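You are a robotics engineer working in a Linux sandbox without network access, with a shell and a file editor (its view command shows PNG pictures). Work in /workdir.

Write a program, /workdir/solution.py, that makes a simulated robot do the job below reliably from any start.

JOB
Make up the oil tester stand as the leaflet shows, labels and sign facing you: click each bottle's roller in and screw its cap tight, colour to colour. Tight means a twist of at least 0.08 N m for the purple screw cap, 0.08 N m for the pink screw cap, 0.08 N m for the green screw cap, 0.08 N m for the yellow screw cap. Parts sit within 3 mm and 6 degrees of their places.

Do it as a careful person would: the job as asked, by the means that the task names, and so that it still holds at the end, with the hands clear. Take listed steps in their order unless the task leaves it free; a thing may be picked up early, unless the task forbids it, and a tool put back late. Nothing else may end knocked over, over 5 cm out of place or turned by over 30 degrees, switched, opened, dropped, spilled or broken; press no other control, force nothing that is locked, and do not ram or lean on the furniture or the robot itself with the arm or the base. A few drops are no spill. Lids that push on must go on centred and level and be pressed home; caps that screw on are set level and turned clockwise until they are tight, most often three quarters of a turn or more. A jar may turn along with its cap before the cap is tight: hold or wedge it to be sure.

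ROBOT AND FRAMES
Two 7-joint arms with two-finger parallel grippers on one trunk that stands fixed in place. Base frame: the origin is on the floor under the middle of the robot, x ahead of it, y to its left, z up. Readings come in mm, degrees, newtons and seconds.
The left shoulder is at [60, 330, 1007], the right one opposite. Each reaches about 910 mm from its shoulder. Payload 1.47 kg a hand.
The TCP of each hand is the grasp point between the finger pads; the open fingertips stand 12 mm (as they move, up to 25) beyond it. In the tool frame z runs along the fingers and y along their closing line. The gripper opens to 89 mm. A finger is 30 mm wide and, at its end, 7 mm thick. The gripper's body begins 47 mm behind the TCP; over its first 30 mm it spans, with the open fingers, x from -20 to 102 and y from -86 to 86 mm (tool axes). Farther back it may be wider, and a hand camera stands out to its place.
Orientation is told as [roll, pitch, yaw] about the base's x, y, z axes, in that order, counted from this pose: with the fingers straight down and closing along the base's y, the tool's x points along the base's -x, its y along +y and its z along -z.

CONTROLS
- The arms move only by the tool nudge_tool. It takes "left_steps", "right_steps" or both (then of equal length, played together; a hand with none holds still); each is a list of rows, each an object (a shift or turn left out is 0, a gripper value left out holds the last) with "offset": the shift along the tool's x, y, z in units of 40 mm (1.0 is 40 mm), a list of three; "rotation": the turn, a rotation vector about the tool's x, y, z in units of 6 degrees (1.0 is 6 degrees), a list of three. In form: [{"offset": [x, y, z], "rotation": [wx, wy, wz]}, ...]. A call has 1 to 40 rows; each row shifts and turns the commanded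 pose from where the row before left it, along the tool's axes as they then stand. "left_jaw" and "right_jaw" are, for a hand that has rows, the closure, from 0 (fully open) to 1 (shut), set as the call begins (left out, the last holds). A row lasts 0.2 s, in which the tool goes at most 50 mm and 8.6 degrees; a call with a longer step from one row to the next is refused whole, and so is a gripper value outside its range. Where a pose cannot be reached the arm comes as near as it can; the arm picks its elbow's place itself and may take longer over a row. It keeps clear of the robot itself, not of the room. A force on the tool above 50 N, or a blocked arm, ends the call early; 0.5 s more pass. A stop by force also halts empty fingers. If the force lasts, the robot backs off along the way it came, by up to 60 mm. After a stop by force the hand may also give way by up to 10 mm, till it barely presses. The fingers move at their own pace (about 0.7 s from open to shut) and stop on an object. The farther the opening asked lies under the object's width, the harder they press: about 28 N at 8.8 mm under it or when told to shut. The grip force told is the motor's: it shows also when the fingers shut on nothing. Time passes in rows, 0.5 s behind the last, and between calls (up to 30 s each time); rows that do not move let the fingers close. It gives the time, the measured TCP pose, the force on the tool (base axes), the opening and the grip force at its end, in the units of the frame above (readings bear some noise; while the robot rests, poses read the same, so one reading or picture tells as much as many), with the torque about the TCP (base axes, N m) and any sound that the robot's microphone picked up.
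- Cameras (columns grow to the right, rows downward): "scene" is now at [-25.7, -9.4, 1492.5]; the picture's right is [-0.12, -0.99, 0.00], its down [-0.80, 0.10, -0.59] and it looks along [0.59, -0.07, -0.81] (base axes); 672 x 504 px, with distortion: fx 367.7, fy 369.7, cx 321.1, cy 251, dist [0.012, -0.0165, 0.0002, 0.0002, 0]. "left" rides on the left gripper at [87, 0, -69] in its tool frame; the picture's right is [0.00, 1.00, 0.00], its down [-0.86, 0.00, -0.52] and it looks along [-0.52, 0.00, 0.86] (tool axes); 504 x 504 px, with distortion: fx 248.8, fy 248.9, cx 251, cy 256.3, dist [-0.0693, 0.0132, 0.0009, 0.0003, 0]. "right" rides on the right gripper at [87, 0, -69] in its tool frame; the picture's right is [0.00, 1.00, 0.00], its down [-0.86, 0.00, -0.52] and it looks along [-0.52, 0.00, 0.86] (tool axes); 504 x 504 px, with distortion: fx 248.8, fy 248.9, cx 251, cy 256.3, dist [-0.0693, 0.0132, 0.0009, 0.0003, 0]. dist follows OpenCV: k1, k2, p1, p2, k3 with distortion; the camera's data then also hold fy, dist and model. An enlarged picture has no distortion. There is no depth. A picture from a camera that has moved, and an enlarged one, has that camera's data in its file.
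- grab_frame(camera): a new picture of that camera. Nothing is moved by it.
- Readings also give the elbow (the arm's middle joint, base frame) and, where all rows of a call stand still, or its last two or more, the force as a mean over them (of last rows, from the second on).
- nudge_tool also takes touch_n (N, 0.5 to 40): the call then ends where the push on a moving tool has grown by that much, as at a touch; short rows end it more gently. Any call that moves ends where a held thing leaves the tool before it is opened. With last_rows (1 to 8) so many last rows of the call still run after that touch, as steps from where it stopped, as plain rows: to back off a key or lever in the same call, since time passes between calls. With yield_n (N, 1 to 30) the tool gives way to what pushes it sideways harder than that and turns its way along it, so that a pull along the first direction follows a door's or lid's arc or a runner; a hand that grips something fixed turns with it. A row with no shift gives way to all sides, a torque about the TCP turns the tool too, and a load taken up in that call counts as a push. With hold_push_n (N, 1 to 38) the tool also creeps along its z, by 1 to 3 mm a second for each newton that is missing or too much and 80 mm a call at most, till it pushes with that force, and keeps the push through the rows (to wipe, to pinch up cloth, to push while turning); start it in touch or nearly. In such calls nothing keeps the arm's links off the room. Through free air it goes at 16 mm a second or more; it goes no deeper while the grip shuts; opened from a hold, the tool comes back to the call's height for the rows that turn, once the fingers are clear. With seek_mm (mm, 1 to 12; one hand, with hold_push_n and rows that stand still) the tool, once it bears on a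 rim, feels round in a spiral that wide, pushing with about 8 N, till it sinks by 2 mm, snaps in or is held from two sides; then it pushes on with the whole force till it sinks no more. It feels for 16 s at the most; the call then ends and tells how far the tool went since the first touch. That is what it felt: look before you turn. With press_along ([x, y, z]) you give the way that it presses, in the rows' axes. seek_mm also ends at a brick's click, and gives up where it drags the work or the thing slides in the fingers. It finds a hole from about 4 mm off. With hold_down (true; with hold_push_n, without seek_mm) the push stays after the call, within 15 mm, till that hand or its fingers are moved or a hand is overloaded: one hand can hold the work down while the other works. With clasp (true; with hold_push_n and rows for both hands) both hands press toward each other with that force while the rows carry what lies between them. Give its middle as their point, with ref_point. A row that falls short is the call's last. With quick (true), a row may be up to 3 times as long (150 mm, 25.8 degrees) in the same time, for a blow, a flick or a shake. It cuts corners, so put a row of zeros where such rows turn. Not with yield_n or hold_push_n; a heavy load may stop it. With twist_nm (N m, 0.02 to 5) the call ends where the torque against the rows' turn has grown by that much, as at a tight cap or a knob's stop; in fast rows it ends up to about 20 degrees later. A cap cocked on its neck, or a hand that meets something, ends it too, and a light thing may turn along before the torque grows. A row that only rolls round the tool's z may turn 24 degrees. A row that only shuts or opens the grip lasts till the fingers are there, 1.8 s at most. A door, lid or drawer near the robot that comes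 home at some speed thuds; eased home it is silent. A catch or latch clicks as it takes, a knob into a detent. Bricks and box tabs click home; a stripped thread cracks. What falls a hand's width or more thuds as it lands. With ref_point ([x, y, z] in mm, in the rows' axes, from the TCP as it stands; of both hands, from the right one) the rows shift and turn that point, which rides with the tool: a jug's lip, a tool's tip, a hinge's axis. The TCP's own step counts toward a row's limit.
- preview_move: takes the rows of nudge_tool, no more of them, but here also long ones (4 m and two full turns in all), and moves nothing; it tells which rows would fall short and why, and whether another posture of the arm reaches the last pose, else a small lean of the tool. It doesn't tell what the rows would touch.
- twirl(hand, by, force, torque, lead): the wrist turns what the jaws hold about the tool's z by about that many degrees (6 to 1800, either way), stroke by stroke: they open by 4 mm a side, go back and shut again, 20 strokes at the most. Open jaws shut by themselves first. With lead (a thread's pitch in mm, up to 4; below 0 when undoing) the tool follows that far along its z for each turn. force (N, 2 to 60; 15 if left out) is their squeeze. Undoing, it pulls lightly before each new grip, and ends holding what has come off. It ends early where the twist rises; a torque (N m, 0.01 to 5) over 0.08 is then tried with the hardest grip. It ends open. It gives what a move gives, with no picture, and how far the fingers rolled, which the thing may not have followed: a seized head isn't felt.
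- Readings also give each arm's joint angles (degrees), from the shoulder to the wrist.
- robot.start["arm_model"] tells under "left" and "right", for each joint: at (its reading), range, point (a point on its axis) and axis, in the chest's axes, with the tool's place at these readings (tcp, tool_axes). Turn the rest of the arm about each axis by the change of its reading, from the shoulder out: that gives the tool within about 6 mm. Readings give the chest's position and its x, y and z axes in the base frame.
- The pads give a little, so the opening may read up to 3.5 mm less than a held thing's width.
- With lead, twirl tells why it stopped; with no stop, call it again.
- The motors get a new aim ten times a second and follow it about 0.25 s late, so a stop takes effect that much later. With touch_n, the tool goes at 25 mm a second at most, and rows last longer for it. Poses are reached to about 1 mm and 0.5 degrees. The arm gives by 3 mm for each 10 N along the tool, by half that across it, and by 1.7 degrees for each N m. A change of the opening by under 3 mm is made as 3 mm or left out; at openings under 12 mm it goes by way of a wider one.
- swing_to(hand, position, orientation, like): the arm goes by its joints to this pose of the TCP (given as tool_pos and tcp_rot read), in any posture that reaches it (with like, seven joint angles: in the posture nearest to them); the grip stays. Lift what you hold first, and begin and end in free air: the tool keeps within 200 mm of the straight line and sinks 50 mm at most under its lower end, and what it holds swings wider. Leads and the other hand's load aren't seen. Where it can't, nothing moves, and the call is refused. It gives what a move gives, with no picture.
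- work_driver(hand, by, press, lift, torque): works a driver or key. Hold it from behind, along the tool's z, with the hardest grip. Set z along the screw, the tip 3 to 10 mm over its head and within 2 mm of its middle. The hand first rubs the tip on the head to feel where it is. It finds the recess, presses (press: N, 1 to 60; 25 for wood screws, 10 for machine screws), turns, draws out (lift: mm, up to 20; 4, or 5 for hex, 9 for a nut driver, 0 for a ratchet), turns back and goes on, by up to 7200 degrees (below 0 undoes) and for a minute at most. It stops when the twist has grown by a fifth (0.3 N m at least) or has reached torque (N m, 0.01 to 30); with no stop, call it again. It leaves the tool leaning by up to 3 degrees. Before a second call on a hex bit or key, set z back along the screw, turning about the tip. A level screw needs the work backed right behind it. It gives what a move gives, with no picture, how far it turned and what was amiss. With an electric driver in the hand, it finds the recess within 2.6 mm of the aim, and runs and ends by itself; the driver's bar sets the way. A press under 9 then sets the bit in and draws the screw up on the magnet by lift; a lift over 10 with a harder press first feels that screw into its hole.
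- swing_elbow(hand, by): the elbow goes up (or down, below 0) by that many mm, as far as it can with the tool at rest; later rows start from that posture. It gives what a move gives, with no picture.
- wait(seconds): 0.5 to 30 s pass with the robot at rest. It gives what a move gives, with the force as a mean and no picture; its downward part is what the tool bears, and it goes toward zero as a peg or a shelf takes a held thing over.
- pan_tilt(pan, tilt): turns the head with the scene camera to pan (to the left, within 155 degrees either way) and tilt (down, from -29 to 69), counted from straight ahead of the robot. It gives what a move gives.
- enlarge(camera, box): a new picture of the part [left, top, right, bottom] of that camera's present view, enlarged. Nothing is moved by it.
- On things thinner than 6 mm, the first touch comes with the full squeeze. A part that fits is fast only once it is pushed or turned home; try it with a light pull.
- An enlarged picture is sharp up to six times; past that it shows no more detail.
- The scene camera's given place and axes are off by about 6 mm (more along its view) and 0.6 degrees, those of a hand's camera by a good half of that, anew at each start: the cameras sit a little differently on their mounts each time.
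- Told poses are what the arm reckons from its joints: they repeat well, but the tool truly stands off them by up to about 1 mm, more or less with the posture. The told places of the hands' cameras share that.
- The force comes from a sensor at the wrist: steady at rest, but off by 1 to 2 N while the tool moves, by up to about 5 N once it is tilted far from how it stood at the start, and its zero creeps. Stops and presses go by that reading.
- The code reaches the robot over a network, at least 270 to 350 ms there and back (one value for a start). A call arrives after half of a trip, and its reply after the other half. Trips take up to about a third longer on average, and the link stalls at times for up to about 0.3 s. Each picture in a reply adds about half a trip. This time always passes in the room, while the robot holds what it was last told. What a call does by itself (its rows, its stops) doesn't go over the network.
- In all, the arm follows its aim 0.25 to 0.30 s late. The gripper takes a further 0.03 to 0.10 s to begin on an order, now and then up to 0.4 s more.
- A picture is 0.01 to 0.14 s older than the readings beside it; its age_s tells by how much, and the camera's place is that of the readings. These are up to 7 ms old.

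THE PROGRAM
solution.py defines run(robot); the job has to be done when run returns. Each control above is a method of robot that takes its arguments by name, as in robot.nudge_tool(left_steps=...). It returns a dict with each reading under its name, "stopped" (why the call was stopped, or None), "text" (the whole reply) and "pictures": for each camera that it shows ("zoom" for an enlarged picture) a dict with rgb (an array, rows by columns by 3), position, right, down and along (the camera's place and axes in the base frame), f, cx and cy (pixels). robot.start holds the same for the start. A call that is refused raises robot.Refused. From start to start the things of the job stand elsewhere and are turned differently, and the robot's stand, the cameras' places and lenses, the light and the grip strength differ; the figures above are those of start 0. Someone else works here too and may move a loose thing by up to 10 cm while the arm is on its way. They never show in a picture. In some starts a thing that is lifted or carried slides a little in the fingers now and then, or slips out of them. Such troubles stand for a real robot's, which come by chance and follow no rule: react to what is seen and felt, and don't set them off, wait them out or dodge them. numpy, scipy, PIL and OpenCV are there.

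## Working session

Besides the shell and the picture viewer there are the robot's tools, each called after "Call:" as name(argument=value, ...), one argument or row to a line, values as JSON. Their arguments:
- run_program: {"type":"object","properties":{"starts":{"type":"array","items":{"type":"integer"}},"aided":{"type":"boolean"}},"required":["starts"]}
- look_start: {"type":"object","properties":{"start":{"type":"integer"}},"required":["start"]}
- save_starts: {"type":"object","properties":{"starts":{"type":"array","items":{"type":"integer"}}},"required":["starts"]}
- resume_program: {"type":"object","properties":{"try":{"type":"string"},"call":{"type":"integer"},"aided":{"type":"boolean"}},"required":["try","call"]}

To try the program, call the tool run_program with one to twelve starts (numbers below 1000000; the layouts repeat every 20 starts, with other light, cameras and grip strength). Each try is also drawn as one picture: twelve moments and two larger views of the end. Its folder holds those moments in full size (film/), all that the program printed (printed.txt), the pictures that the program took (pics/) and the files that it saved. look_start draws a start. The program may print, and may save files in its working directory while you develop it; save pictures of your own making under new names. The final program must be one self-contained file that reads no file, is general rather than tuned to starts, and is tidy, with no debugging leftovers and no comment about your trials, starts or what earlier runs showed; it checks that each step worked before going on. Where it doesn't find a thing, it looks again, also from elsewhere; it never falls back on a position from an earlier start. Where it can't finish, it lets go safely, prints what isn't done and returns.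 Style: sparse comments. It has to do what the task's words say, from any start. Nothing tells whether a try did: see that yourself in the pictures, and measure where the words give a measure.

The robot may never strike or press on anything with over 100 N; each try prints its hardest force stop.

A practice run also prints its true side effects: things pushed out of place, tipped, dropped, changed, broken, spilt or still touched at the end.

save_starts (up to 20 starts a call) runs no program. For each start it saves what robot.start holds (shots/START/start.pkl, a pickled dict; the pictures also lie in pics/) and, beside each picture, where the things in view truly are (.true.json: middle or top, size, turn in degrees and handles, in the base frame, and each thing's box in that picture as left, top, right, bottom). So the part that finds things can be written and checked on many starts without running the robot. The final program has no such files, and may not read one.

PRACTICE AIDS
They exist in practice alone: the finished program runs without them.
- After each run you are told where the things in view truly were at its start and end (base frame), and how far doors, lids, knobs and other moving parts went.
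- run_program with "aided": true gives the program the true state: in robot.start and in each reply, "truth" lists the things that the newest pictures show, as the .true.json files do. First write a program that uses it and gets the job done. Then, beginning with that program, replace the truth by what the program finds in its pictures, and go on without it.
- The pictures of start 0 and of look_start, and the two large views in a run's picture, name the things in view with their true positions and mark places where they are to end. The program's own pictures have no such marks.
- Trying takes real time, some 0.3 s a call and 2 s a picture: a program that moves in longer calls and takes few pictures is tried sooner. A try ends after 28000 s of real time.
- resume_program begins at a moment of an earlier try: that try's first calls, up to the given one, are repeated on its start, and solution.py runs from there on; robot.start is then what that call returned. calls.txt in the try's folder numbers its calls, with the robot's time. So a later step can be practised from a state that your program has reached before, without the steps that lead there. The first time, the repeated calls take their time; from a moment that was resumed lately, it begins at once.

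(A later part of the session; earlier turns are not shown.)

```bash
cd /workdir; cat src/4_parts.py src/5_arm.py
```

```text
# ---------------------------------------------------------------- the parts

# A part's frame lies in the middle of its foot, z along its axis; its print faces -x.

def tube(radius, low, high, spacing):
    """Points with their normals, six numbers each."""
    rows = [np.c_[ring(radius, z, 16), ring(1, 0, 16)] for z in np.arange(low + spacing / 2, high, spacing)]
    return np.vstack(rows)


def disc(inner, outer, z, spacing):
    points = grid(steps(outer, spacing), steps(outer, spacing), [z])
    points = points[(norm(points[:, :2]) >= inner) & (norm(points[:, :2]) < outer - 0.5)]
    return np.c_[points, np.tile(UP, (len(points), 1))]


def bottle_faces(quarters, heights):
    face = grid([-13], (-8, 0, 8), heights, [-1], [0], [0]).reshape(-1, 2, 3)
    return np.vstack([(face @ turn("z", 90 * k).T).reshape(-1, 6) for k in quarters])


def card(ys, zs):
    return grid([-1], ys, zs, [-1], [0], [0])


def crescent():
    points = card(steps(14, 2), 50 + steps(14, 2))
    return points[(norm(points[:, 1:3] - (0, 50)) < 13.5) & (norm(points[:, 1:3] - (-6.5, 51.5)) > 13.7)]


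def sign_print():
    """The sign's rim, both flanks of its border line and the back of its moon, as edges that rise toward the card."""
    frames = [rectangle(0, 0, 0, 60, 62.5, 4, 3), rectangle(0, 0, 0, 55.2, 57.7, 4, 4),
              rectangle(0, 0, 0, 56.8, 59.3, 4, 4)[:, ::-1]]
    moon = circle(14.5, 0, 40)[:, ::-1] - vec(0, 12.5, 0)
    flat = np.vstack(frames + [moon[moon[:, 0, 0] > -2]])
    return np.stack([np.full(flat.shape[:2], -1.0), flat[..., 0], flat[..., 1] + 62.5], -1)


@dataclass(frozen=True, eq=False)
class Kind:
    name: str
    width: float
    middle: float
    outline: np.ndarray     # corners of what the shades cover
    body: np.ndarray        # points that must not be hit
    skin: dict              # shade -> points with normals; "own" is the part's colour
    rims: np.ndarray        # edges that show from above
    sides: int = 1          # how many turns about its axis look different
    rest: float = 0         # height of its foot over the ground as it is laid out
    least_seen: float = 0.03
    tips: tuple = (90, 50)  # from upright, where the search for a fallen one begins

    def silhouette(self, view, pose):
        flat = view.project(pose(self.outline)) / view.scale(pose(self.middle * UP))
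        hull = cv2.convexHull(np.float32(flat), returnPoints=False)[:, 0]
        ends = zip(self.outline[hull], self.outline[np.roll(hull, 1)], norm(flat[hull] - flat[np.roll(hull, 1)]))
        return np.vstack([line(a + (b - a) / 8, b - (b - a) / 8, 2 + int(length / 2)) for a, b, length in ends])

    def edges(self, view, pose):
        return np.vstack([self.silhouette(view, pose), self.rims])


SHOULDER_EDGES = rectangle(0, 0, 59.5, 12.75, 12.75, 2, 3)
BOTTLE = Kind(
    "bottle", 26, 36, np.vstack([grid((-12.75, 12.75), (-12.75, 12.75), (1, 59.5)), ring(8, 76)]),
    np.vstack([block((-13, 13), (-13, 13), (0, 62), 9), ring(8.5, 76, 8)]),
    {"glass": np.vstack([bottle_faces([0], (3, 10, 17)), bottle_faces((1, 2, 3), range(3, 45, 7)),
                         disc(0, 15, 60, 6), tube(8.2, 60, 76, 16), disc(0, 8.5, 76, 5)]),
     "own": np.vstack([bottle_faces([0], (24, 29, 48, 55)), bottle_faces((1, 2, 3), (49, 55))])},
    np.vstack([SHOULDER_EDGES, circle(7.9, 76, 32), circle(6.3, 76, 24), line((13, -10, 45), (13, 10, 45), 10)]),
    sides=24)
ROLLER = Kind(
    "roller", 14.8, 13, np.vstack([ring(7.3, 8.5), ring(7.3, 18), ring(5.8, 20.8)]),
    np.vstack([ring(5.5, 0, 6), ring(7.4, 8, 8), ring(7.4, 17, 8), [(0, 0, 23)]]),
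    {"own": np.vstack([tube(7.3, 8.5, 18, 3.2), disc(5.2, 7.4, 19, 1.8)])},
    np.vstack([circle(7.2, 18, 32), circle(5, 20, 32)]), rest=4, tips=())
CAP = Kind(
    "cap", 23, 17, np.vstack([ring(11.6, 0), ring(11.6, 32.3)]),
    np.vstack([ring(11.5, z, 10) for z in (0, 11, 22, 33.5)]),
    {"own": np.vstack([tube(11.3, 0, 33.5, 5.6), disc(0, 11.3, 33.5, 4.5)])}, circle(10.4, 34))
HOLDER = Kind(
    "holder", 30, 25, np.vstack([ring(15.2, 0), ring(15.2, 50)]),
    np.vstack([ring(15, z, 10) for z in (0, 12, 25, 38, 50, 65, 79)]),
    {"own": np.vstack([tube(15, 0, 50, 7), disc(11, 15, 50, 3)]),
     "busy": np.vstack([tube(7, 56, 77, 7), disc(0, 8, 75, 4)])},
    circle(15.1, 50, 64))
SIGN = Kind(
    "sign", 2, 50, crescent()[:, :3], block((0, 0), (-60, 60), (0, 125), 10),
    {"own": crescent(), "busy": np.vstack([card((-56, 56), range(25, 120, 10)), card(steps(30, 12), (80, 97))]),
     "blank": card((-44, -26, 26, 44), (30, 48, 66))}, sign_print(), sides=36, rest=2, least_seen=0.3, tips=())


@dataclass(frozen=True)
class Part:
    kind: Kind
    colour: str

    def __str__(self):
        return self.kind.name if self.kind in (HOLDER, SIGN) else f"{self.colour} {self.kind.name}"


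# ---------------------------------------------------------------- finding them

COMPASS = ring(1, 0, 12)[:, :2]


def likeness(views, part, spots, turns):
    """How well the part explains the pictures, for each pair of a foot position and an orientation."""
    keys = [part.colour if key == "own" else key for key in part.kind.skin]
    hits, weights = np.zeros((2, len(keys) + 1, len(spots)))
    in_view = 0
    for view in views:
        def place(points):
            return spots[:, None] + points @ turns.transpose(0, 2, 1)

        def count(k, image, uv, weight):
            weight = weight * view.shows(uv)
            hits[k] += (sample(image, uv) * weight).sum(1)
            weights[k] += weight.sum(1)

        toward = np.einsum("ni,nij->nj", view.eye.p - spots - part.kind.middle * turns[:, :, 2], turns)
        toward /= norm(toward)[:, None]
        for k, (key, skin) in enumerate(zip(keys, part.kind.skin.values())):
            count(k, view.shades[key], view.project(place(skin[:, :3])), np.maximum(toward @ skin[:, 3:].T, 0))
        corners = view.project(place(part.kind.outline))
        in_view += view.shows(corners).mean(1)
        halo = np.take_along_axis(corners, np.argmax(corners @ COMPASS.T, 1)[..., None], 1)
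        halo += COMPASS * (1 + 2 * view.scale(spots))[:, None, None]
        halo = np.hstack([halo, (halo + np.roll(halo, 1, 1)) / 2])
        count(-1, np.max([view.shades[key] for key in keys if key not in ("busy", "blank")], 0), halo, 1.0)
    shares = (hits[:-1] + 0.4) / (weights[:-1] + 0.5)
    facing = weights[:-1].sum(0) > part.kind.least_seen * sum(map(len, part.kind.skin.values()))
    return facing * ramp(in_view, 0.5, 1) * shares.prod(0) ** (1 / len(keys)) - hits[-1] / (weights[-1] + 1)


def is_upright(pose):
    return pose.R[2, 2] > 0.99


def depths(kind, turns):
    """How far a part reaches below its middle, for each orientation."""
    return ((kind.middle * UP - kind.outline) @ turns[:, 2].T).max(0)


def polish(views, part, pose, strides=(4, 2, 1), leaning=False):
    """Slide and turn a pose on its ground, a leaning one about all axes, to where it explains the pictures best."""
    kind, either = part.kind, (0, -1, 1)
    moves = grid(either, either, either if kind.sides > 1 or not is_upright(pose) else [0],
                 either if leaning else [0], either if leaning and kind.sides > 1 else [0])
    for stride in strides:
        for _ in range(5):
            hinge = heading(bearing(pose.R[:, 2]) + 90)
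            yaws, tips, rolls = (spin(2 * stride * np.outer(moves[:, 2 + k], axis))
                                 for k, axis in enumerate((UP, hinge, 2 * UP)))
            turns = yaws @ tips @ pose.R @ rolls
            lifts = depths(kind, turns)
            middles = pose(kind.middle * UP) + np.c_[stride * moves[:, :2], lifts - lifts[0]]
            spots = middles - kind.middle * turns[:, :, 2]
            scores = likeness(views, part, spots, turns)
            best = np.argmax(scores)
            pose = Pose(spots[best], turns[best])
            if best == 0:
                break
    return pose, scores[best]


def postures(kind):
    """For standing, lying and leaning: the height of the middle over the ground, and the orientations."""
    yield kind.rest + kind.middle, np.array([turn("z", 360 * k / kind.sides) for k in range(kind.sides)])
    for tip in kind.tips:
        turns = turn("ZYZ", grid(range(0, 360, 20), [tip], (0, 90, 180, 270) if kind is BOTTLE else [0]))
        yield depths(kind, turns)[0], turns


def search(views, part, ground, last=None):
    """The likeliest pose of a part, near its last one or on the given ground points, and its likeness."""
    kind, found = part.kind, [last] if last and (part.kind.tips or last.R[2, 2] > 0.9999) else []
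    coloured = vec(0, kind.skin["own"][:, 1].mean(), kind.middle)
    shades = [np.maximum(view.shades[part.colour], view.shades["glass"] * (kind is BOTTLE)) for view in views]
    shades = [cv2.GaussianBlur(shade, (0, 0), view.f / 80) for view, shade in zip(views, shades)]
    for height, turns in postures(kind):
        middles = ground + height * UP
        seen, covered = np.zeros((2, len(middles)))
        for view, shade in zip(views, shades):
            uv = view.project(middles)
            seen += view.shows(uv)
            covered += view.shows(uv) * sample(shade, uv)
        cover = covered / np.maximum(seen, 1)
        order = np.argsort(-cover)[:max(150, 6000 // len(turns))]
        middles = middles[order[cover[order] > 0.15]]
        if len(middles):
            every = np.tile(turns, (len(middles), 1, 1))
            spots = np.repeat(middles, len(turns), 0) - every @ coloured
            scores = likeness(views, part, spots, every)
            found += [Pose(spots[k], every[k]) for k in np.argsort(-scores)[:3] if scores[k] > 0.3]

    def variants(pose):
        if is_upright(pose) or abs(pose.R[2, 2]) < 0.01:
            yield polish(views, part, pose)
        if not is_upright(pose):
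            pose, score = polish(views, part, pose, leaning=True)
            # Leaning only a little, it would right itself.
            yield pose, (score - 0.05) * (pose.R[2, 2] < 0.9)

    pose, score = max((v for pose in found for v in variants(pose)), key=lambda v: v[1], default=(None, 0.0))
    if pose and last and is_upright(pose) and is_upright(last) and norm(pose.p - last.p) < 8:
        return pose, score + 0.1
    if pose and not is_upright(pose):
        ray = pose(kind.middle * UP) - np.mean([view.eye.p for view in views], 0)
        beside_board, lower_score = max(variants(pose.shifted(-BOARD_HEIGHT * ray / ray[2])), key=lambda v: v[1])
        if lower_score > score + 0.03 and pose(kind.outline)[:, 2].min() > ground[:, 2].min() - 3:
            return beside_board, lower_score
    return pose, score


def fit_standing(view, kind, guess, reach):
    """A standing part's exact pose from the edges in a close picture, or None."""
    shots = [(view, view.tone, SHOULDER_EDGES if kind is BOTTLE else kind.edges)]
    if kind is CAP:
        shots.append((view, view.tint, kind.silhouette))
    pose = best_shift(shots, guess, grid(steps(reach, 0.5), steps(reach, 0.5), [0]))
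    pose, share = fit_edges(shots, pose, vec(2, 2, 1, 0, 0, 6 * (kind is BOTTLE)), (2, 1.2, 0.7, 0.5))
    return Pose(np.r_[pose.p[:2], guess.p[2]], pose.R) if share > 0.45 else None


def pinpoint(view, part, guess):
    """A part's exact pose from a picture taken over it, or None if it isn't there."""
    if not is_upright(guess):
        pose, score = polish([view], part, guess, (3, 1.5, 0.7))
        return pose if score > 0.5 else None
    pose = fit_standing(view, part.kind, guess, 9)
    if pose and (part.kind is HOLDER or likeness([view], part, pose.p[None], pose.R[None])[0] > 0.25):
        return pose
    return None


def label_mark(view, part, pose):
    """Near 1 if the face of a bottle that should bear the label does, near -1 if it is bare glass."""
    uv = view.project(pose(bottle_faces([0], (24, 26.5, 29))[:, :3]))
    return np.mean(sample(view.shades[part.colour], uv) - sample(view.shades["glass"], uv))


def follow_slide(view, part, held, grip, down):
    """A held part's pose, all in the tool's frame: as it was, slid and swung about the grip, or None."""
    kind, found = part.kind, []
    usual = len(kind.edges(view, held))
    back = kind.skin["own"][kind.skin["own"][:, 3] > 0.9, :3]
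    slides = [(drop, slant) for drop in range(0, kind.middle, 3) for slant in ((0, -7.5, 7.5) if drop > 6 else [0])]
    for (drop, slant), swing in product(slides + [(1.5, -90), (1.5, 90)], steps(24, 4 if kind is BOTTLE else 8)):
        guess = Pose(grip + drop * turn("y", slant) @ down, turn("y", swing)) @ Pose(-grip) @ held
        pose, share = fit_edges([(view, view.tone, kind.edges)], guess, vec(2, 0.7, 2.5, 0, 3, 0), (1.2, 0.8, 0.5, 0.4))
        uv, normals = project_edges(view, pose(kind.edges(view, pose)))
        normals *= 0.3 * view.scale(pose(kind.middle * UP))
        contrast = np.tanh(norm(sample(view.tone, uv + normals) - sample(view.tone, uv - normals)) / 20)
        back_shown = ramp(pose.inverse()(view.eye.p)[0] - kind.width / 2, 0, 12)
        coloured = sample(view.shades[part.colour], view.project(pose(back))).mean()
        score = (contrast - 0.4).sum() / usual + 0.1 * back_shown * coloured - 0.2 * (abs(slant) > 45)
        shift = pose(kind.middle * UP) - held(kind.middle * UP)
        swung = norm(pose.R[:, 2] - held.R[:, 2])
        sunk = shift @ down
        if swung * kind.middle > 1.3 or norm(shift) > 3:
            oddity = 1.5 + 3 * swung + 3 * (sunk < 2.5) + 3 * (sunk < -2.5)
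            found.append((score - oddity / kind.middle, share, pose))
        else:
            found.append((score, share, held.shifted(0.6 * (shift - sunk * down))))
    _, share, pose = max(found, key=lambda f: f[0])
    return pose if share > 0.5 else None


def fit_sign(view, guesses, carried=False):
    """The sign's exact pose, or None; unless it is carried, its foot is hidden in a slot."""
    shots = [(view, view.tone[..., 2], SIGN.rims[carried | (SIGN.rims[:, 0, 2] > 20)])]
    spread = vec(1.5, 3, 3, 2, 1, 0.5) if carried else vec(2, 2, 1, 1, 3, 2)
    if not carried:
        guesses = [best_shift(shots, guess, grid(steps(6, 0.5), steps(6, 0.5), [0])) for guess in guesses]
    pose, share = max((fit_edges(shots, g, spread, (2, 1.2, 0.7, 0.5)) for g in guesses), key=lambda f: f[1])
    return pose if share > 0.5 else None


# ---------------------------------------------------------------- the arms

class Setback(Exception):
    """A step went wrong; a new attempt may mend it."""


class Collision(Setback):
    """The arm met something, which isn't to be repeated often."""


FINGERS_DOWN = np.diag([-1.0, 1.0, -1.0])
CAMERA_AHEAD = turn("z", 180) @ FINGERS_DOWN
HOME_POSTURE = vec(0, 0, 0, 115, 0, 45, 0)
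FULL_WIDTH = 88.9
WRIST = vec(0, 0, -247)
MAX_STRETCH = 634
MAX_ASIDE = 550         # the wrists stay over the table
CAMERA_DOWN = 31        # the tilt at which a hand's camera looks straight down


def lean(yaw, tilt, bank=0):
    """Tool axes with the camera on the side of the heading yaw and the fingers tilted toward it."""
    return turn("ZXY", (yaw, bank, -tilt)) @ CAMERA_AHEAD


def angles_of(R):
    yaw, bank, tilt = Rotation.from_matrix(R @ CAMERA_AHEAD.T).as_euler("ZXY", degrees=True)
    return vec(yaw, -tilt, bank)


def hand_boxes(width):
    """The hand as boxes: lower and upper corners in (tool x, |tool y|, tool z)."""
    h, tip = width / 2, fingertip(width)
    return np.array([[(-15, h, tip - 38), (15, h + 7, tip)],
                     [(-10, h, tip - 38), (10, h + 14, tip - 9)],
                     [(-12, h, tip - 50), (12, h + 24, tip - 36)],
                     [(-18, 0, tip - 90), (18, h + 38, tip - 50)],
                     [(-20, 0, -77), (102, 45, -47)],
                     [(-42, 0, -300), (102, 55, -77)]])


def hand_points(width):
    half = np.vstack([block(*box.T, 35) for box in hand_boxes(width)])
    return np.vstack([half, half * (1, -1, 1)])


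def clearance(tool, width, obstacles, ground):
    """The least gap to the obstacles of a hand that comes straight down to this pose."""
    if tool(hand_points(width))[:, 2].min() < ground + 1:
        return -1
    boxes = hand_boxes(width)
    near = obstacles[norm(obstacles - tool.p) < 320]
    points = tool.inverse()(np.vstack([near - height * UP for height in (0, 8, 16, 28, 44, 65, 90)]))
    points[:, 1] = abs(points[:, 1])
    return norm(np.maximum(np.maximum(boxes[:, :1] - points, points - boxes[:, 1:]), 0)).min(initial=100)


class Arm:
    """Moves are told for the point ref of the tool and with the angles of lean()."""

    def __init__(self, robot, hand):
        self.robot, self.hand, self.readings = robot, hand, robot.start
        self.side = 1 if hand == "left" else -1
        self.shoulder = vec(60, 330 * self.side, 1007)
        self.home = vec(560, 330 * self.side, 1000)
        self.ref = np.zeros(3)
        self.heard = ""
        self.lens = View(robot.start["pictures"][hand])
        self.mount = self.tool.inverse() @ self.lens.eye
        self.correction, self.balance = Pose(), 1.0
        self.sync()

    @property
    def tool(self):
        rpy = self.readings[f"{self.hand}_tcp_rot"]
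        return Pose(self.readings[f"{self.hand}_tool_pos"], turn("xyz", rpy) @ FINGERS_DOWN)

    @property
    def width(self):
        return self.readings[f"{self.hand}_gripper_width"]

    @property
    def force(self):
        return vec(*self.readings[f"{self.hand}_force"])

    @property
    def point(self):
        """Where the ref point is meant to be."""
        return self.tcp + lean(*self.angles) @ self.ref

    @property
    def reached(self):
        return self.tool(self.ref)

    @property
    def parked(self):
        return norm(self.tcp - self.home) < 5

    def sync(self):
        self.sent = self.tool
        self.tcp, self.angles = self.sent.p, angles_of(self.sent.R)

    def stretch(self, tool):
        """Distance from shoulder to wrist that a tool pose needs; the arm ends at about 645."""
        span = tool(WRIST) - self.shoulder
        along = span @ tool.R[:, 2]
        return np.hypot(along, np.sqrt(span @ span - along ** 2) - 76)

    def can_work_at(self, tool):
        in_reach = self.stretch(tool) < MAX_STRETCH and self.stretch(tool.shifted(50 * UP)) < MAX_STRETCH + 8
        return in_reach and abs(tool(WRIST)[1]) < MAX_ASIDE

    def row(self, tcp, angles):
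        # The robot rounds each row, so the remainder is carried into the next.
        offset = np.round(self.sent.inverse()(tcp), 1)
        rotation = np.round(spin_of(self.sent.R.T @ lean(*angles)), 1)
        self.sent = self.sent @ Pose(offset, spin(rotation))
        return {"offset": (offset / 40).tolist(), "rotation": (rotation / 6).tolist()}

    def push(self, *way, width=None, step=35.0, swing=7.0, rest=0, **stops):
        """Follow (point, angles) pairs, where None keeps either; true if a touch or twist ended it."""
        point, angles = self.point, self.angles
        path = []
        for to_point, to_angles in way:
            to_point = point if to_point is None else to_point
            to_angles = angles if to_angles is None else np.r_[to_angles, 0][:3]
            n = int(np.ceil(max(norm(to_point - point) / step, norm(to_angles - angles) / swing, 1)))
            path += zip(np.linspace(point, to_point, n + 1)[1:], np.linspace(angles, to_angles, n + 1)[1:])
            point, angles = to_point, to_angles
        path = [(p - lean(*a) @ self.ref, a) for p, a in path + [(point, angles)] * rest]
        jaw = {} if width is None else {f"{self.hand}_jaw": float(np.clip(1 - width / FULL_WIDTH, 0, 1))}
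        for first in range(0, len(path), 40):
            piece, origin = path[first:first + 40], self.tcp
            rows = [self.row(*pose) for pose in piece]
            try:
                self.readings = self.robot.nudge_tool(**{f"{self.hand}_steps": rows}, **jaw, **stops)
            except self.robot.Refused as refusal:
                self.sync()
                raise Setback(f"a move was refused: {refusal}")
            self.heard += str(self.readings.get("heard") or "")
            self.tcp, self.angles = piece[-1]
            stop = self.readings["stopped"]
            if stop:
                travel, angles = self.tcp - origin, self.angles
                self.sync()
                if "row's line" in stop:
                    self.tcp, self.angles = origin + travel * ((self.tcp - origin) @ travel) / (travel @ travel), angles
                    self.sent = Pose(self.tcp, lean(*angles))
                elif "torque grew" not in stop:
                    raise (Setback if "left the tool" in stop else Collision)(stop)
                return True
        return False

    def move(self, *way, **options):
        """Like push, through free air, and sure to have arrived."""
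        self.push(*way, rest=1, **options)
        goal = self.point, self.angles
        for again in (True, False):
            if norm(self.reached - goal[0]) < 4 and norm(wrap(angles_of(self.tool.R) - goal[1])) < 3:
                return
            self.sync()
            if again:
                self.push(goal, rest=1)
        raise Setback(f"the {self.hand} arm can't reach")

    def settle(self, point):
        for _ in range(3):
            miss = point - self.reached
            if norm(miss[:2]) < 0.3 and abs(miss[2]) < 0.6:
                break
            self.push((self.point + miss, None), rest=1)

    def lower(self, depth, step, touch, axis=UP):
        """Go down by this much at most; true if a touch ended it."""
        return self.push((self.point - depth * axis, None), step=step, rest=1, touch_n=touch)

    def rise(self, height, **options):
        self.move((self.point + height * UP, None), **options)

    def set_width(self, width):
        self.push(width=width, rest=4)

    def unfold(self):
        """Go to the home pose in the posture that the work is planned for, by stages if need be."""
        orientation = Rotation.from_matrix(lean(0, 15) @ FINGERS_DOWN).as_euler("xyz", degrees=True)
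        for share in (1, 0.5, 1, 0.3, 0.5, 1):
            like = share * HOME_POSTURE + (1 - share) * vec(*self.readings[f"{self.hand}_joint angles"])
            with suppress(self.robot.Refused):
                self.readings = self.robot.swing_to(hand=self.hand, position=self.home.tolist(),
                                                    orientation=orientation.tolist(), like=like.tolist())
                if share == 1:
                    break
        self.sync()

    def park(self):
        """Go home; the elbow, which wanders as the arm works, is set right there."""
        self.ref = np.zeros(3)
        if not self.parked:
            self.push((raised(self.point, self.home[2] - 60), None), (self.home, (0, 15)), rest=1)
            self.unfold()

    def picture(self, box):
        reply = self.robot.enlarge(camera=self.hand, box=[int(b) for b in box])
        return View(reply["pictures"]["zoom"], self.correction, self.balance)

    def look(self, point, half):
        """An enlarged picture that shows so many mm to each side of a point."""
        self.lens.eye = self.tool @ self.mount @ self.correction
        size = self.lens.rgb.shape[0]
        half = np.clip(half * self.lens.scale(point), size / 12, size / 2)
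        centre = np.clip(self.lens.project(point), half, size - half)
        return self.picture([*(centre - half), *(centre + half)])

    def under_camera(self, point, angles):
        """Where the ref point is, at this point's height, when the camera is straight over it."""
        return point - (lean(*angles) @ (self.mount.p - self.ref)) * (1, 1, 0)

    def calibrate(self):
        """Find how the camera truly sits from the look of the fingers; true if that worked."""
        self.correction, pictures = Pose(), []
        for width in (FULL_WIDTH, 26.7):
            self.set_width(width)
            pictures += [(self.look(self.tool((5, k * (width / 2 + 6), 0)), 28), self.width, k) for k in (1, -1)]
        self.mount = self.tool.inverse() @ pictures[-1][0].eye
        self.correction, share = camera_correction(pictures, self.mount)
        return share > 0.7
```

```bash
cd /workdir; sed -n 1,400p src/6_job.py
```

```text
# ---------------------------------------------------------------- the job

BOTTLES, ROLLERS, CAPS = ({colour: Part(kind, colour) for colour in COLOURS} for kind in (BOTTLE, ROLLER, CAP))
STRIP_HOLDER, OIL_SIGN = Part(HOLDER, "yellow"), Part(SIGN, "yellow")
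LEAFLET_ORDER = [*BOTTLES.values(), *ROLLERS.values(), *CAPS.values(), STRIP_HOLDER, OIL_SIGN]
SEARCH_ORDER = [*BOTTLES.values(), STRIP_HOLDER, OIL_SIGN, *CAPS.values(), *ROLLERS.values()]

# Camera places for a look over the left half of the table, from the stand; a second set looks from elsewhere.
LOOKOUTS = (((-144, 150, 270), (-144, 310, 270)), ((-190, 40, 290), (-60, 200, 290), (-120, 380, 290)))
TABLE_HEIGHTS = 600, 1000
ATTEMPTS = 16
SURE, LIKELY = 0.62, 0.45  # likenesses


@dataclass(frozen=True)
class Grip:
    """How a standing part is held and set in."""
    height: float       # of the ref point over the part's foot
    ref: tuple
    opening: float
    tilts: tuple        # in order of preference
    lead_in: float      # from where it first may touch down to where it rests
    touch: float


GRIPS = {
    BOTTLE: Grip(48, (0, 0, 12), 40, (31, 23, 39, 15), 20, 10),
    ROLLER: Grip(18.5, (-6, 0, 20), 24, tuple(range(15, 41, 2)), 7, 3),
    CAP: Grip(24, (0, 0, 12), 36, tuple(range(15, 45, 2)), 20, 3),
    HOLDER: Grip(40, (0, 0, 14), 48, (35, 41, 29, 47), 14, 8),
}
LYING_GRIPS = {BOTTLE: (40, 30, 48, 20, 56, 10, 63, 2), CAP: (17, 24, 10, 31, 3), HOLDER: (30, 20, 38, 10, 46, 2)}
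RAISING_GRIPS = {BOTTLE: 45, CAP: 20, HOLDER: 33}


@dataclass(frozen=True)
class Plan:
    """One carry: a part is gripped at this height along its axis and ends with its foot at the spot."""
    arm: Arm
    height: float
    ref: tuple
    opening: float
    pick: tuple
    place: tuple
    spot: np.ndarray
    cost: float

    def tools(self, pose):
        """The tool poses at both ends, for a part that starts at this pose."""
        start, end = lean(*self.pick), lean(*self.place)
        axis = end @ start.T @ pose.R[:, 2]
        return (Pose(pose(self.height * UP) - start @ self.ref, start),
                Pose(self.spot + self.height * axis - end @ self.ref, end))


def stroke(tilt):
    """Half the turn of one screwing stroke."""
    return 60 if tilt < 20 else 45


def place_on_stand(part):
    """Where the part's foot ends, in the stand's frame."""
    if part.kind in (HOLDER, SIGN):
        return HOLE if part.kind is HOLDER else SLOT
    return SOCKET[part.colour] + {BOTTLE: 0, ROLLER: 68, CAP: 63}[part.kind] * UP


class Job:
    def __init__(self, robot):
        self.robot = robot
        self.arms = [Arm(robot, "left"), Arm(robot, "right")]
        self.stand = None
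        self.site = None        # where the stand was first found
        self.loose = {}         # part -> pose where it was last seen
        self.delivered = set()  # brought to their places, whatever came of it
        self.secured = set()    # felt to be seated, clicked or tight
        self.placed = set()     # also seen to be so
        self.turned = Counter()
        self.misses = Counter()  # picks that failed
        self.chance = np.random.default_rng(0)
        self.fixtures = []      # points of the racks that the parts come in
        self.carried = None
        self.held = None        # the carried part's pose in the tool frame
        self.origin = None      # its pose when it was picked up

    # ------------------------------------------------------------ room and paths

    @property
    def board(self):
        return self.stand.p[2] - STAND_HEIGHT

    @property
    def filled(self):
        return [colour for colour, bottle in BOTTLES.items() if bottle in self.delivered]

    def obstacles(self, but=None):
        bodies = [pose(part.kind.body) for part, pose in self.loose.items() if part != but]
        bodies += [self.stand(place_on_stand(part) + part.kind.body) for part in self.delivered if part != but]
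        return np.vstack([self.stand(STAND_BODY), *self.fixtures, *bodies])

    def use(self, arm, ref=(0, 0, 0)):
        for other in self.arms:
            if other is not arm:
                other.park()
        arm.ref = vec(*ref)

    def travel(self, arm, point, angles, part=None, **options):
        """Go up, across and down, high enough for the hand and what it carries to clear all on the way."""
        start, angles, obstacles = arm.point, np.r_[angles, 0][:3], self.obstacles(but=part)
        obstacles = obstacles[obstacles[:, 2] > self.board + 5]
        bodies = [(hand_points(max(arm.width, options.get("width", 0))), 30, 16)]
        if self.held:
            bodies.append((self.held(part.kind.body), 18, 14 + 0.6 * part.kind.middle))
        level = min(start[2], point[2])
        for share in np.linspace(0, 1, 6 + int(norm(point - start) / 20)):
            R = lean(*(arm.angles + share * (angles - arm.angles)))
            tool = Pose((start + share * (point - start)) * (1, 1, 0) - R @ arm.ref, R)
            for points, radius, gap in bodies:
                points = tool(points)
                below = np.where(cdist(points[:, :2], obstacles[:, :2]) < radius, obstacles[:, 2], self.board).max(1)
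                level = max(level, gap + np.max(below - points[:, 2]))
        pause = None, None
        arm.move((raised(start, level), None), pause, (raised(point, level), angles), pause, (point, None), **options)

    # ------------------------------------------------------------ looking

    def look_down(self, arm, camera):
        x, y, z = camera
        self.use(arm, arm.mount.p)
        self.travel(arm, vec(x, np.clip(y, -MAX_ASIDE, MAX_ASIDE), z), (0, CAMERA_DOWN), width=FULL_WIDTH)
        return arm.picture((72, 0, 432, 360))

    def sight_stand(self):
        """A first idea of the stand's place, from the head."""
        for pan, tilt, box in ((0, 45, (186, 140, 486, 365)), (0, 45, (96, 72, 576, 432)),
                               (20, 45, (156, 117, 516, 387)), (-20, 45, (156, 117, 516, 387))):
            self.robot.pan_tilt(pan=pan, tilt=tilt)
            view = View(self.robot.enlarge(camera="scene", box=list(box))["pictures"]["zoom"])
            self.stand = find_stand(view, TABLE_HEIGHTS)
            if self.stand:
                return
        raise Setback("the stand isn't to be seen")

    def measure_stand(self, arm, doubt):
        for offset in ((-100, 50, 255), (-80, 0, 300), (-150, 0, 300)):
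            view = self.look_down(arm, self.stand.p + vec(*offset) * (1, arm.side, 1))
            stand = find_stand(view, self.stand.p[2] + vec(-doubt, doubt), self.filled)
            if stand:
                self.stand = stand
                return view
        raise Setback("the stand isn't to be seen")

    def prepare(self):
        for arm in self.arms:
            arm.move((vec(430, 300 * arm.side, 1060), None))
        for arm in self.arms:
            arm.unfold()
        self.sight_stand()
        levels = []
        for arm in self.arms:
            for offset in ((-97, 20, 110), (-70, 0, 125), (-130, 60, 110)):
                self.use(arm)
                self.travel(arm, self.stand.p + vec(*offset) * (1, arm.side, 1), (0, CAMERA_DOWN))
                if arm.calibrate():
                    break
            else:
                raise Setback(f"the {arm.hand} camera can't make out its fingers")
            arm.balance = white_balance(self.measure_stand(arm, 50), self.stand)
            levels.append(self.stand.p[2])
            self.stand.p[2] = np.mean(levels)
            self.site = self.stand
            self.survey(arm, LOOKOUTS[0])
        self.note_racks()

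    def note_racks(self):
        rollers = [pose.p for part, pose in self.loose.items() if part.kind is ROLLER]
        for one, other in product(rollers, rollers):
            if norm(one - other) < 70:
                self.fixtures.append((one + other) / 2 + block((-18, 18), (-18, 18), (2, 8), 6))
        if OIL_SIGN in self.loose:
            self.fixtures.append(self.loose[OIL_SIGN](block((-10, 10), (-68, 68), (4, 16), 7)))

    def survey(self, arm, lookouts):
        """Note the loose parts on this arm's half of the table; gives the best pose and likeness of each."""
        arm.park()
        views = [self.look_down(arm, self.site.p + vec(*offset) * (1, arm.side, 1)) for offset in lookouts]
        stand, share = fit_stand(views[0], self.stand, 0, self.filled)
        if share > 0.55:
            self.stand = stand
        else:
            self.measure_stand(arm, 0)
        return self.find_parts(views, arm.side)

    def find_parts(self, views, side):
        for view in views:
            for points, shades in STAND_MARKS:
                view.explain(self.stand(points), shades, 0.5)
            for part in self.delivered:
                view.explain(self.stand(place_on_stand(part) + part.kind.body))
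        ground = self.site.p + grid(np.arange(-220, 170, 5), np.arange(-30, 450, 5) * side, [-STAND_HEIGHT])
        ground, found = np.vstack([ground, self.stand(STAND_TOP)]), {}
        for part in SEARCH_ORDER:
            pose, score = (None, 0) if part in self.delivered else search(views, part, ground, self.loose.get(part))
            found[part] = pose, score
            if score > SURE:
                self.loose[part] = pose
                for view in views:
                    view.explain(pose(part.kind.body))
        return found

    def arms_by_side(self, point):
        return self.arms if point[1] > self.site.p[1] else self.arms[::-1]

    def arm_for(self, camera):
        """The arm that is at work, unless the place is well on the other's side."""
        return max(self.arms, key=lambda arm: arm.side * (camera - self.site.p)[1] - 260 * arm.parked)

    def locate(self, part):
        """Survey till the part is found; after repeated misses the search begins elsewhere."""
        ways = list(product(LOOKOUTS, self.arms_by_side(self.loose.get(part, self.site).p)))
        first, sightings = self.misses[part] // 2 % len(ways), []
        for lookouts, arm in ways[first:] + ways[:first]:
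            sightings.append(self.survey(arm, lookouts)[part])
            pose, score = max(sightings, key=lambda sighting: sighting[1])
            if score > SURE:
                break
        if score < LIKELY:
            self.loose.pop(part, None)
            raise Setback("it isn't to be seen")
        self.loose[part] = pose
        if part.kind is BOTTLE and is_upright(pose):
            self.loose[part] = self.find_label(part, pose)
        if part.kind is CAP and not is_upright(pose):
            self.loose[part] = self.find_opening(pose)
        return self.loose[part]

    def find_label(self, part, pose):
        """A standing bottle's pose with its label seen; of its four faces, the farthest is known by the others."""
        faces = sorted((pose @ Pose(R=turn("z", 90 * k)) for k in range(4)), key=lambda face: abs(face.yaw))
        marks = [-1, -1, -1, -0.3]
        for k, face in enumerate(faces[:3]):
            camera = np.r_[face((-140, 0, 0))[:2], self.board + 280]
            view = self.look_down(self.arm_for(camera), camera)
            marks[k] = label_mark(view, part, polish([view], part, face, (1,))[0])
            if marks[k] > 0.3:
                break
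        return faces[np.argmax(marks)]

    def find_opening(self, pose):
        """A lying cap's pose with its foot at the end that is dark, being open."""
        flipped = pose @ Pose(33.5 * UP, turn("x", 180))
        brightness = []
        for end in (pose, flipped):
            camera = end(-170 * UP) + 260 * UP
            arm = self.arm_for(camera)
            self.look_down(arm, camera)
            view = arm.look(end.p, 50)
            face, flank = (sample(view.rgb, view.project(p)) for p in (end(ring(4, 0)), end(17 * UP) + ring(4, 11)))
            brightness.append(face.mean() / flank.mean())
        return pose if brightness[0] < brightness[1] else flipped

    # ------------------------------------------------------------ planning a carry

    def choose(self, part, plans):
        """The cheapest plan that is in reach and has room at both ends; after misses, other plans get their turn."""
        pose, obstacles = self.loose[part], self.obstacles(but=part)
        ground = pose(part.kind.outline)[:, 2].min() if not is_upright(pose) else pose.p[2] - part.kind.rest
        doubt = 25 * max(self.misses[part] - 1, 0)
        best, best_gap = None, 0.5
        for plan in sorted(plans, key=lambda p: p.cost + self.chance.uniform(0, doubt)):
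            start, end = plan.tools(pose)
            if plan.arm.can_work_at(start) and plan.arm.can_work_at(end):
                gap = clearance(start, plan.opening, obstacles, ground)
                if gap > best_gap:
                    gap = min(gap, clearance(end, plan.opening, obstacles, self.board - 2))
                if gap > 3:
                    return plan
                if gap > best_gap:
                    best, best_gap = plan, gap
        return best

    def crossing(self, arm, pose):
        """The cost of reaching over to the other arm's side."""
        return 500 * (arm.side * (pose.p - self.stand.p)[1] < -100)

    def pick_yaws(self, part, pose):
        if part.kind is BOTTLE:
            return [yaw for yaw in wrap(pose.yaw + np.arange(4) * 90) if abs(yaw) < 110]
        return steps(90, 15)

    def plans_to_stand(self, part, pose):
        grip, spot = GRIPS[part.kind], self.stand(place_on_stand(part))
        for arm, (rank, tilt), yaw in product(self.arms, enumerate(grip.tilts), self.pick_yaws(part, pose)):
            outward = bearing(spot - arm.shoulder)
            ends = {BOTTLE: [self.stand.yaw] if abs(wrap(yaw - pose.yaw)) < 1 else [],
                    ROLLER: [outward],
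                    CAP: [outward + stroke(tilt)],
                    HOLDER: [self.stand.yaw - arm.side * a for a in (75, 60, 45, 0)]}[part.kind]
            for k, end in enumerate(ends):
                cost = 10 * rank + 15 * k + abs(yaw) / 3 + self.crossing(arm, pose)
                yield Plan(arm, grip.height, grip.ref, grip.opening, (yaw, tilt), (end, tilt), spot, cost)

    def free_spots(self, part, arm):
        """The two best places on the board in front of the stand, with a cost for being crowded."""
        others, spots = self.obstacles(but=part), []
        for y in (90, 50, 10, 120, -40):
            spot = self.site(vec(-110, y * arm.side, -STAND_HEIGHT))
            room = norm((others - spot)[:, :2]).min()
            if room > 40:
                spots.append((spot, abs(y - 90) / 4 + 5 * max(0, 54 - room)))
        return sorted(spots, key=lambda s: s[1])[:2]

    def plans_aside(self, part, pose):
        """Carry a standing part to a free spot, a bottle with its label turned toward the robot."""
        grip = GRIPS[part.kind]
        for arm, tilt, yaw in product(self.arms, (15, 31, 43), self.pick_yaws(part, pose)):
            wanted = wrap(yaw - pose.yaw) if part.kind is BOTTLE else 0
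            for (spot, cost), end in product(self.free_spots(part, arm), {0, wanted, np.clip(wanted, -90, 90)}):
                cost += 3 * abs(wanted - end) + abs(yaw) / 3 + tilt + self.crossing(arm, pose)
                if abs(end) < 110:
                    yield Plan(arm, grip.height, grip.ref, grip.opening, (yaw, tilt), (end, tilt), spot, cost)

    def plans_for_fallen(self, part, pose):
        """Stand a lying or leaning part up; failing that, lay it where and how that can be done."""
        kind, top, slope = part.kind, bearing(pose.R[:, 2]), elevation(pose.R[:, 2])
        across = np.ptp(pose(kind.outline) @ heading(top + 90))

        def ref(tilt, bank, opening):
            tilt, bank = np.radians(np.abs([tilt, bank]))
            deepest = kind.width / 2 - 2.5 - 15 * np.sin(tilt) - (opening / 2 + 3) * np.sin(bank)
            return 0, 0, fingertip(kind.width) - deepest / np.cos(tilt) / np.cos(bank)

        for arm, (flip, sense) in product(self.arms, ((0, 1), (180, -1))):
            yaw, inward = wrap(top + flip), -90 * arm.side
            for spot, cost in self.free_spots(part, arm) if abs(yaw) < 125 else ():
                cost += abs(yaw) / 3 + self.crossing(arm, pose)
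                for tilt in range(-30, 46, 15) if slope > 30 or abs(wrap(top - inward)) < 40 else ():
                    end, opening = tilt + sense * (90 - slope), across + 16
                    if 0 < end < 65:
                        yield Plan(arm, RAISING_GRIPS[kind], ref(tilt * (slope < 15), 0, opening), opening, (yaw, tilt),
                                   (inward, end), spot, cost + abs(tilt) + end)
                foot = spot + kind.width / 2 * UP - kind.middle * heading(inward)
                for (rank, height), tilt, bank, extra in product(enumerate(LYING_GRIPS[kind]), (10, 25, 35, -8, 48),
                                                                 (0, -11, 11, -21, 21), (16, 8)):
                    end, opening = tilt - sense * slope, across + extra
                    effort = 300 + 10 * rank + abs(tilt - 10) + 3 * abs(bank) - 3 * extra
                    if -20 < end < 55:
                        yield Plan(arm, height, ref(max(tilt, end, key=abs), bank, opening), opening, (yaw, tilt, bank),
                                   (wrap(inward + flip), end), foot, cost + effort)

    # ------------------------------------------------------------ carrying

    def take(self, part, plan):
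        """Look at the part from close by and grip it; gives the plan as fitted to what was seen."""
        arm, guess = plan.arm, self.loose[part]
        self.misses[part] += 1
        middle = guess(part.kind.middle * UP)
        if is_upright(guess):
            self.use(arm, plan.ref)
            self.travel(arm, arm.under_camera(np.r_[middle[:2], self.board + 141], plan.pick), plan.pick, width=70)
            pose = pinpoint(arm.look(middle, 50), part, guess)
        else:
            pose = pinpoint(self.look_down(arm, np.r_[middle[:2], self.board + 255]), part, guess)
            self.use(arm, plan.ref)
        if not pose:
            raise Setback("it has moved")
        plan = replace(plan, pick=(plan.pick[0] + spin_of(pose.R @ guess.R.T)[2], *plan.pick[1:]))
        point = pose(plan.height * UP)
        over = raised(point + 25 * UP, pose(part.kind.body)[:, 2].max() + 20)
        arm.move((raised(over, arm.point[2] - 20 * is_upright(pose)), plan.pick), (over, None), width=plan.opening)
        arm.settle(over)
        if is_upright(pose):
            if arm.lower(over[2] - point[2], 5, 6):
                raise Setback("the fingers met something")
            arm.settle(point)
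            self.close_on(arm, part, pose, plan.tools(pose)[0])
        else:
            # How low a fallen part lies is felt rather than seen.
            if arm.lower(over[2] - point[2] + 5, 3, 5):
                if arm.reached[2] > point[2] + 11:
                    raise Setback("the fingers met something")
                arm.push((arm.point + 2.5 * UP, None), rest=1)
            self.close_on(arm, part, pose, arm.tool)
        self.misses[part] = 0
        return plan

    def close_on(self, arm, part, pose, tool):
        arm.set_width(0)
        widest = max(part.kind.width * (1 if is_upright(pose) else 1.35) + 3.5, 10)
        if not max(1.0, part.kind.width - 4) < arm.width < widest:
            raise Setback("the grip missed")
        self.carried, self.held, self.origin = part, tool.inverse() @ pose, pose

    def aim(self, arm, goal):
        """The ref point and angles that bring the carried part to this pose."""
        tool = goal @ self.held.inverse()
        return tool(arm.ref), angles_of(tool.R)
```

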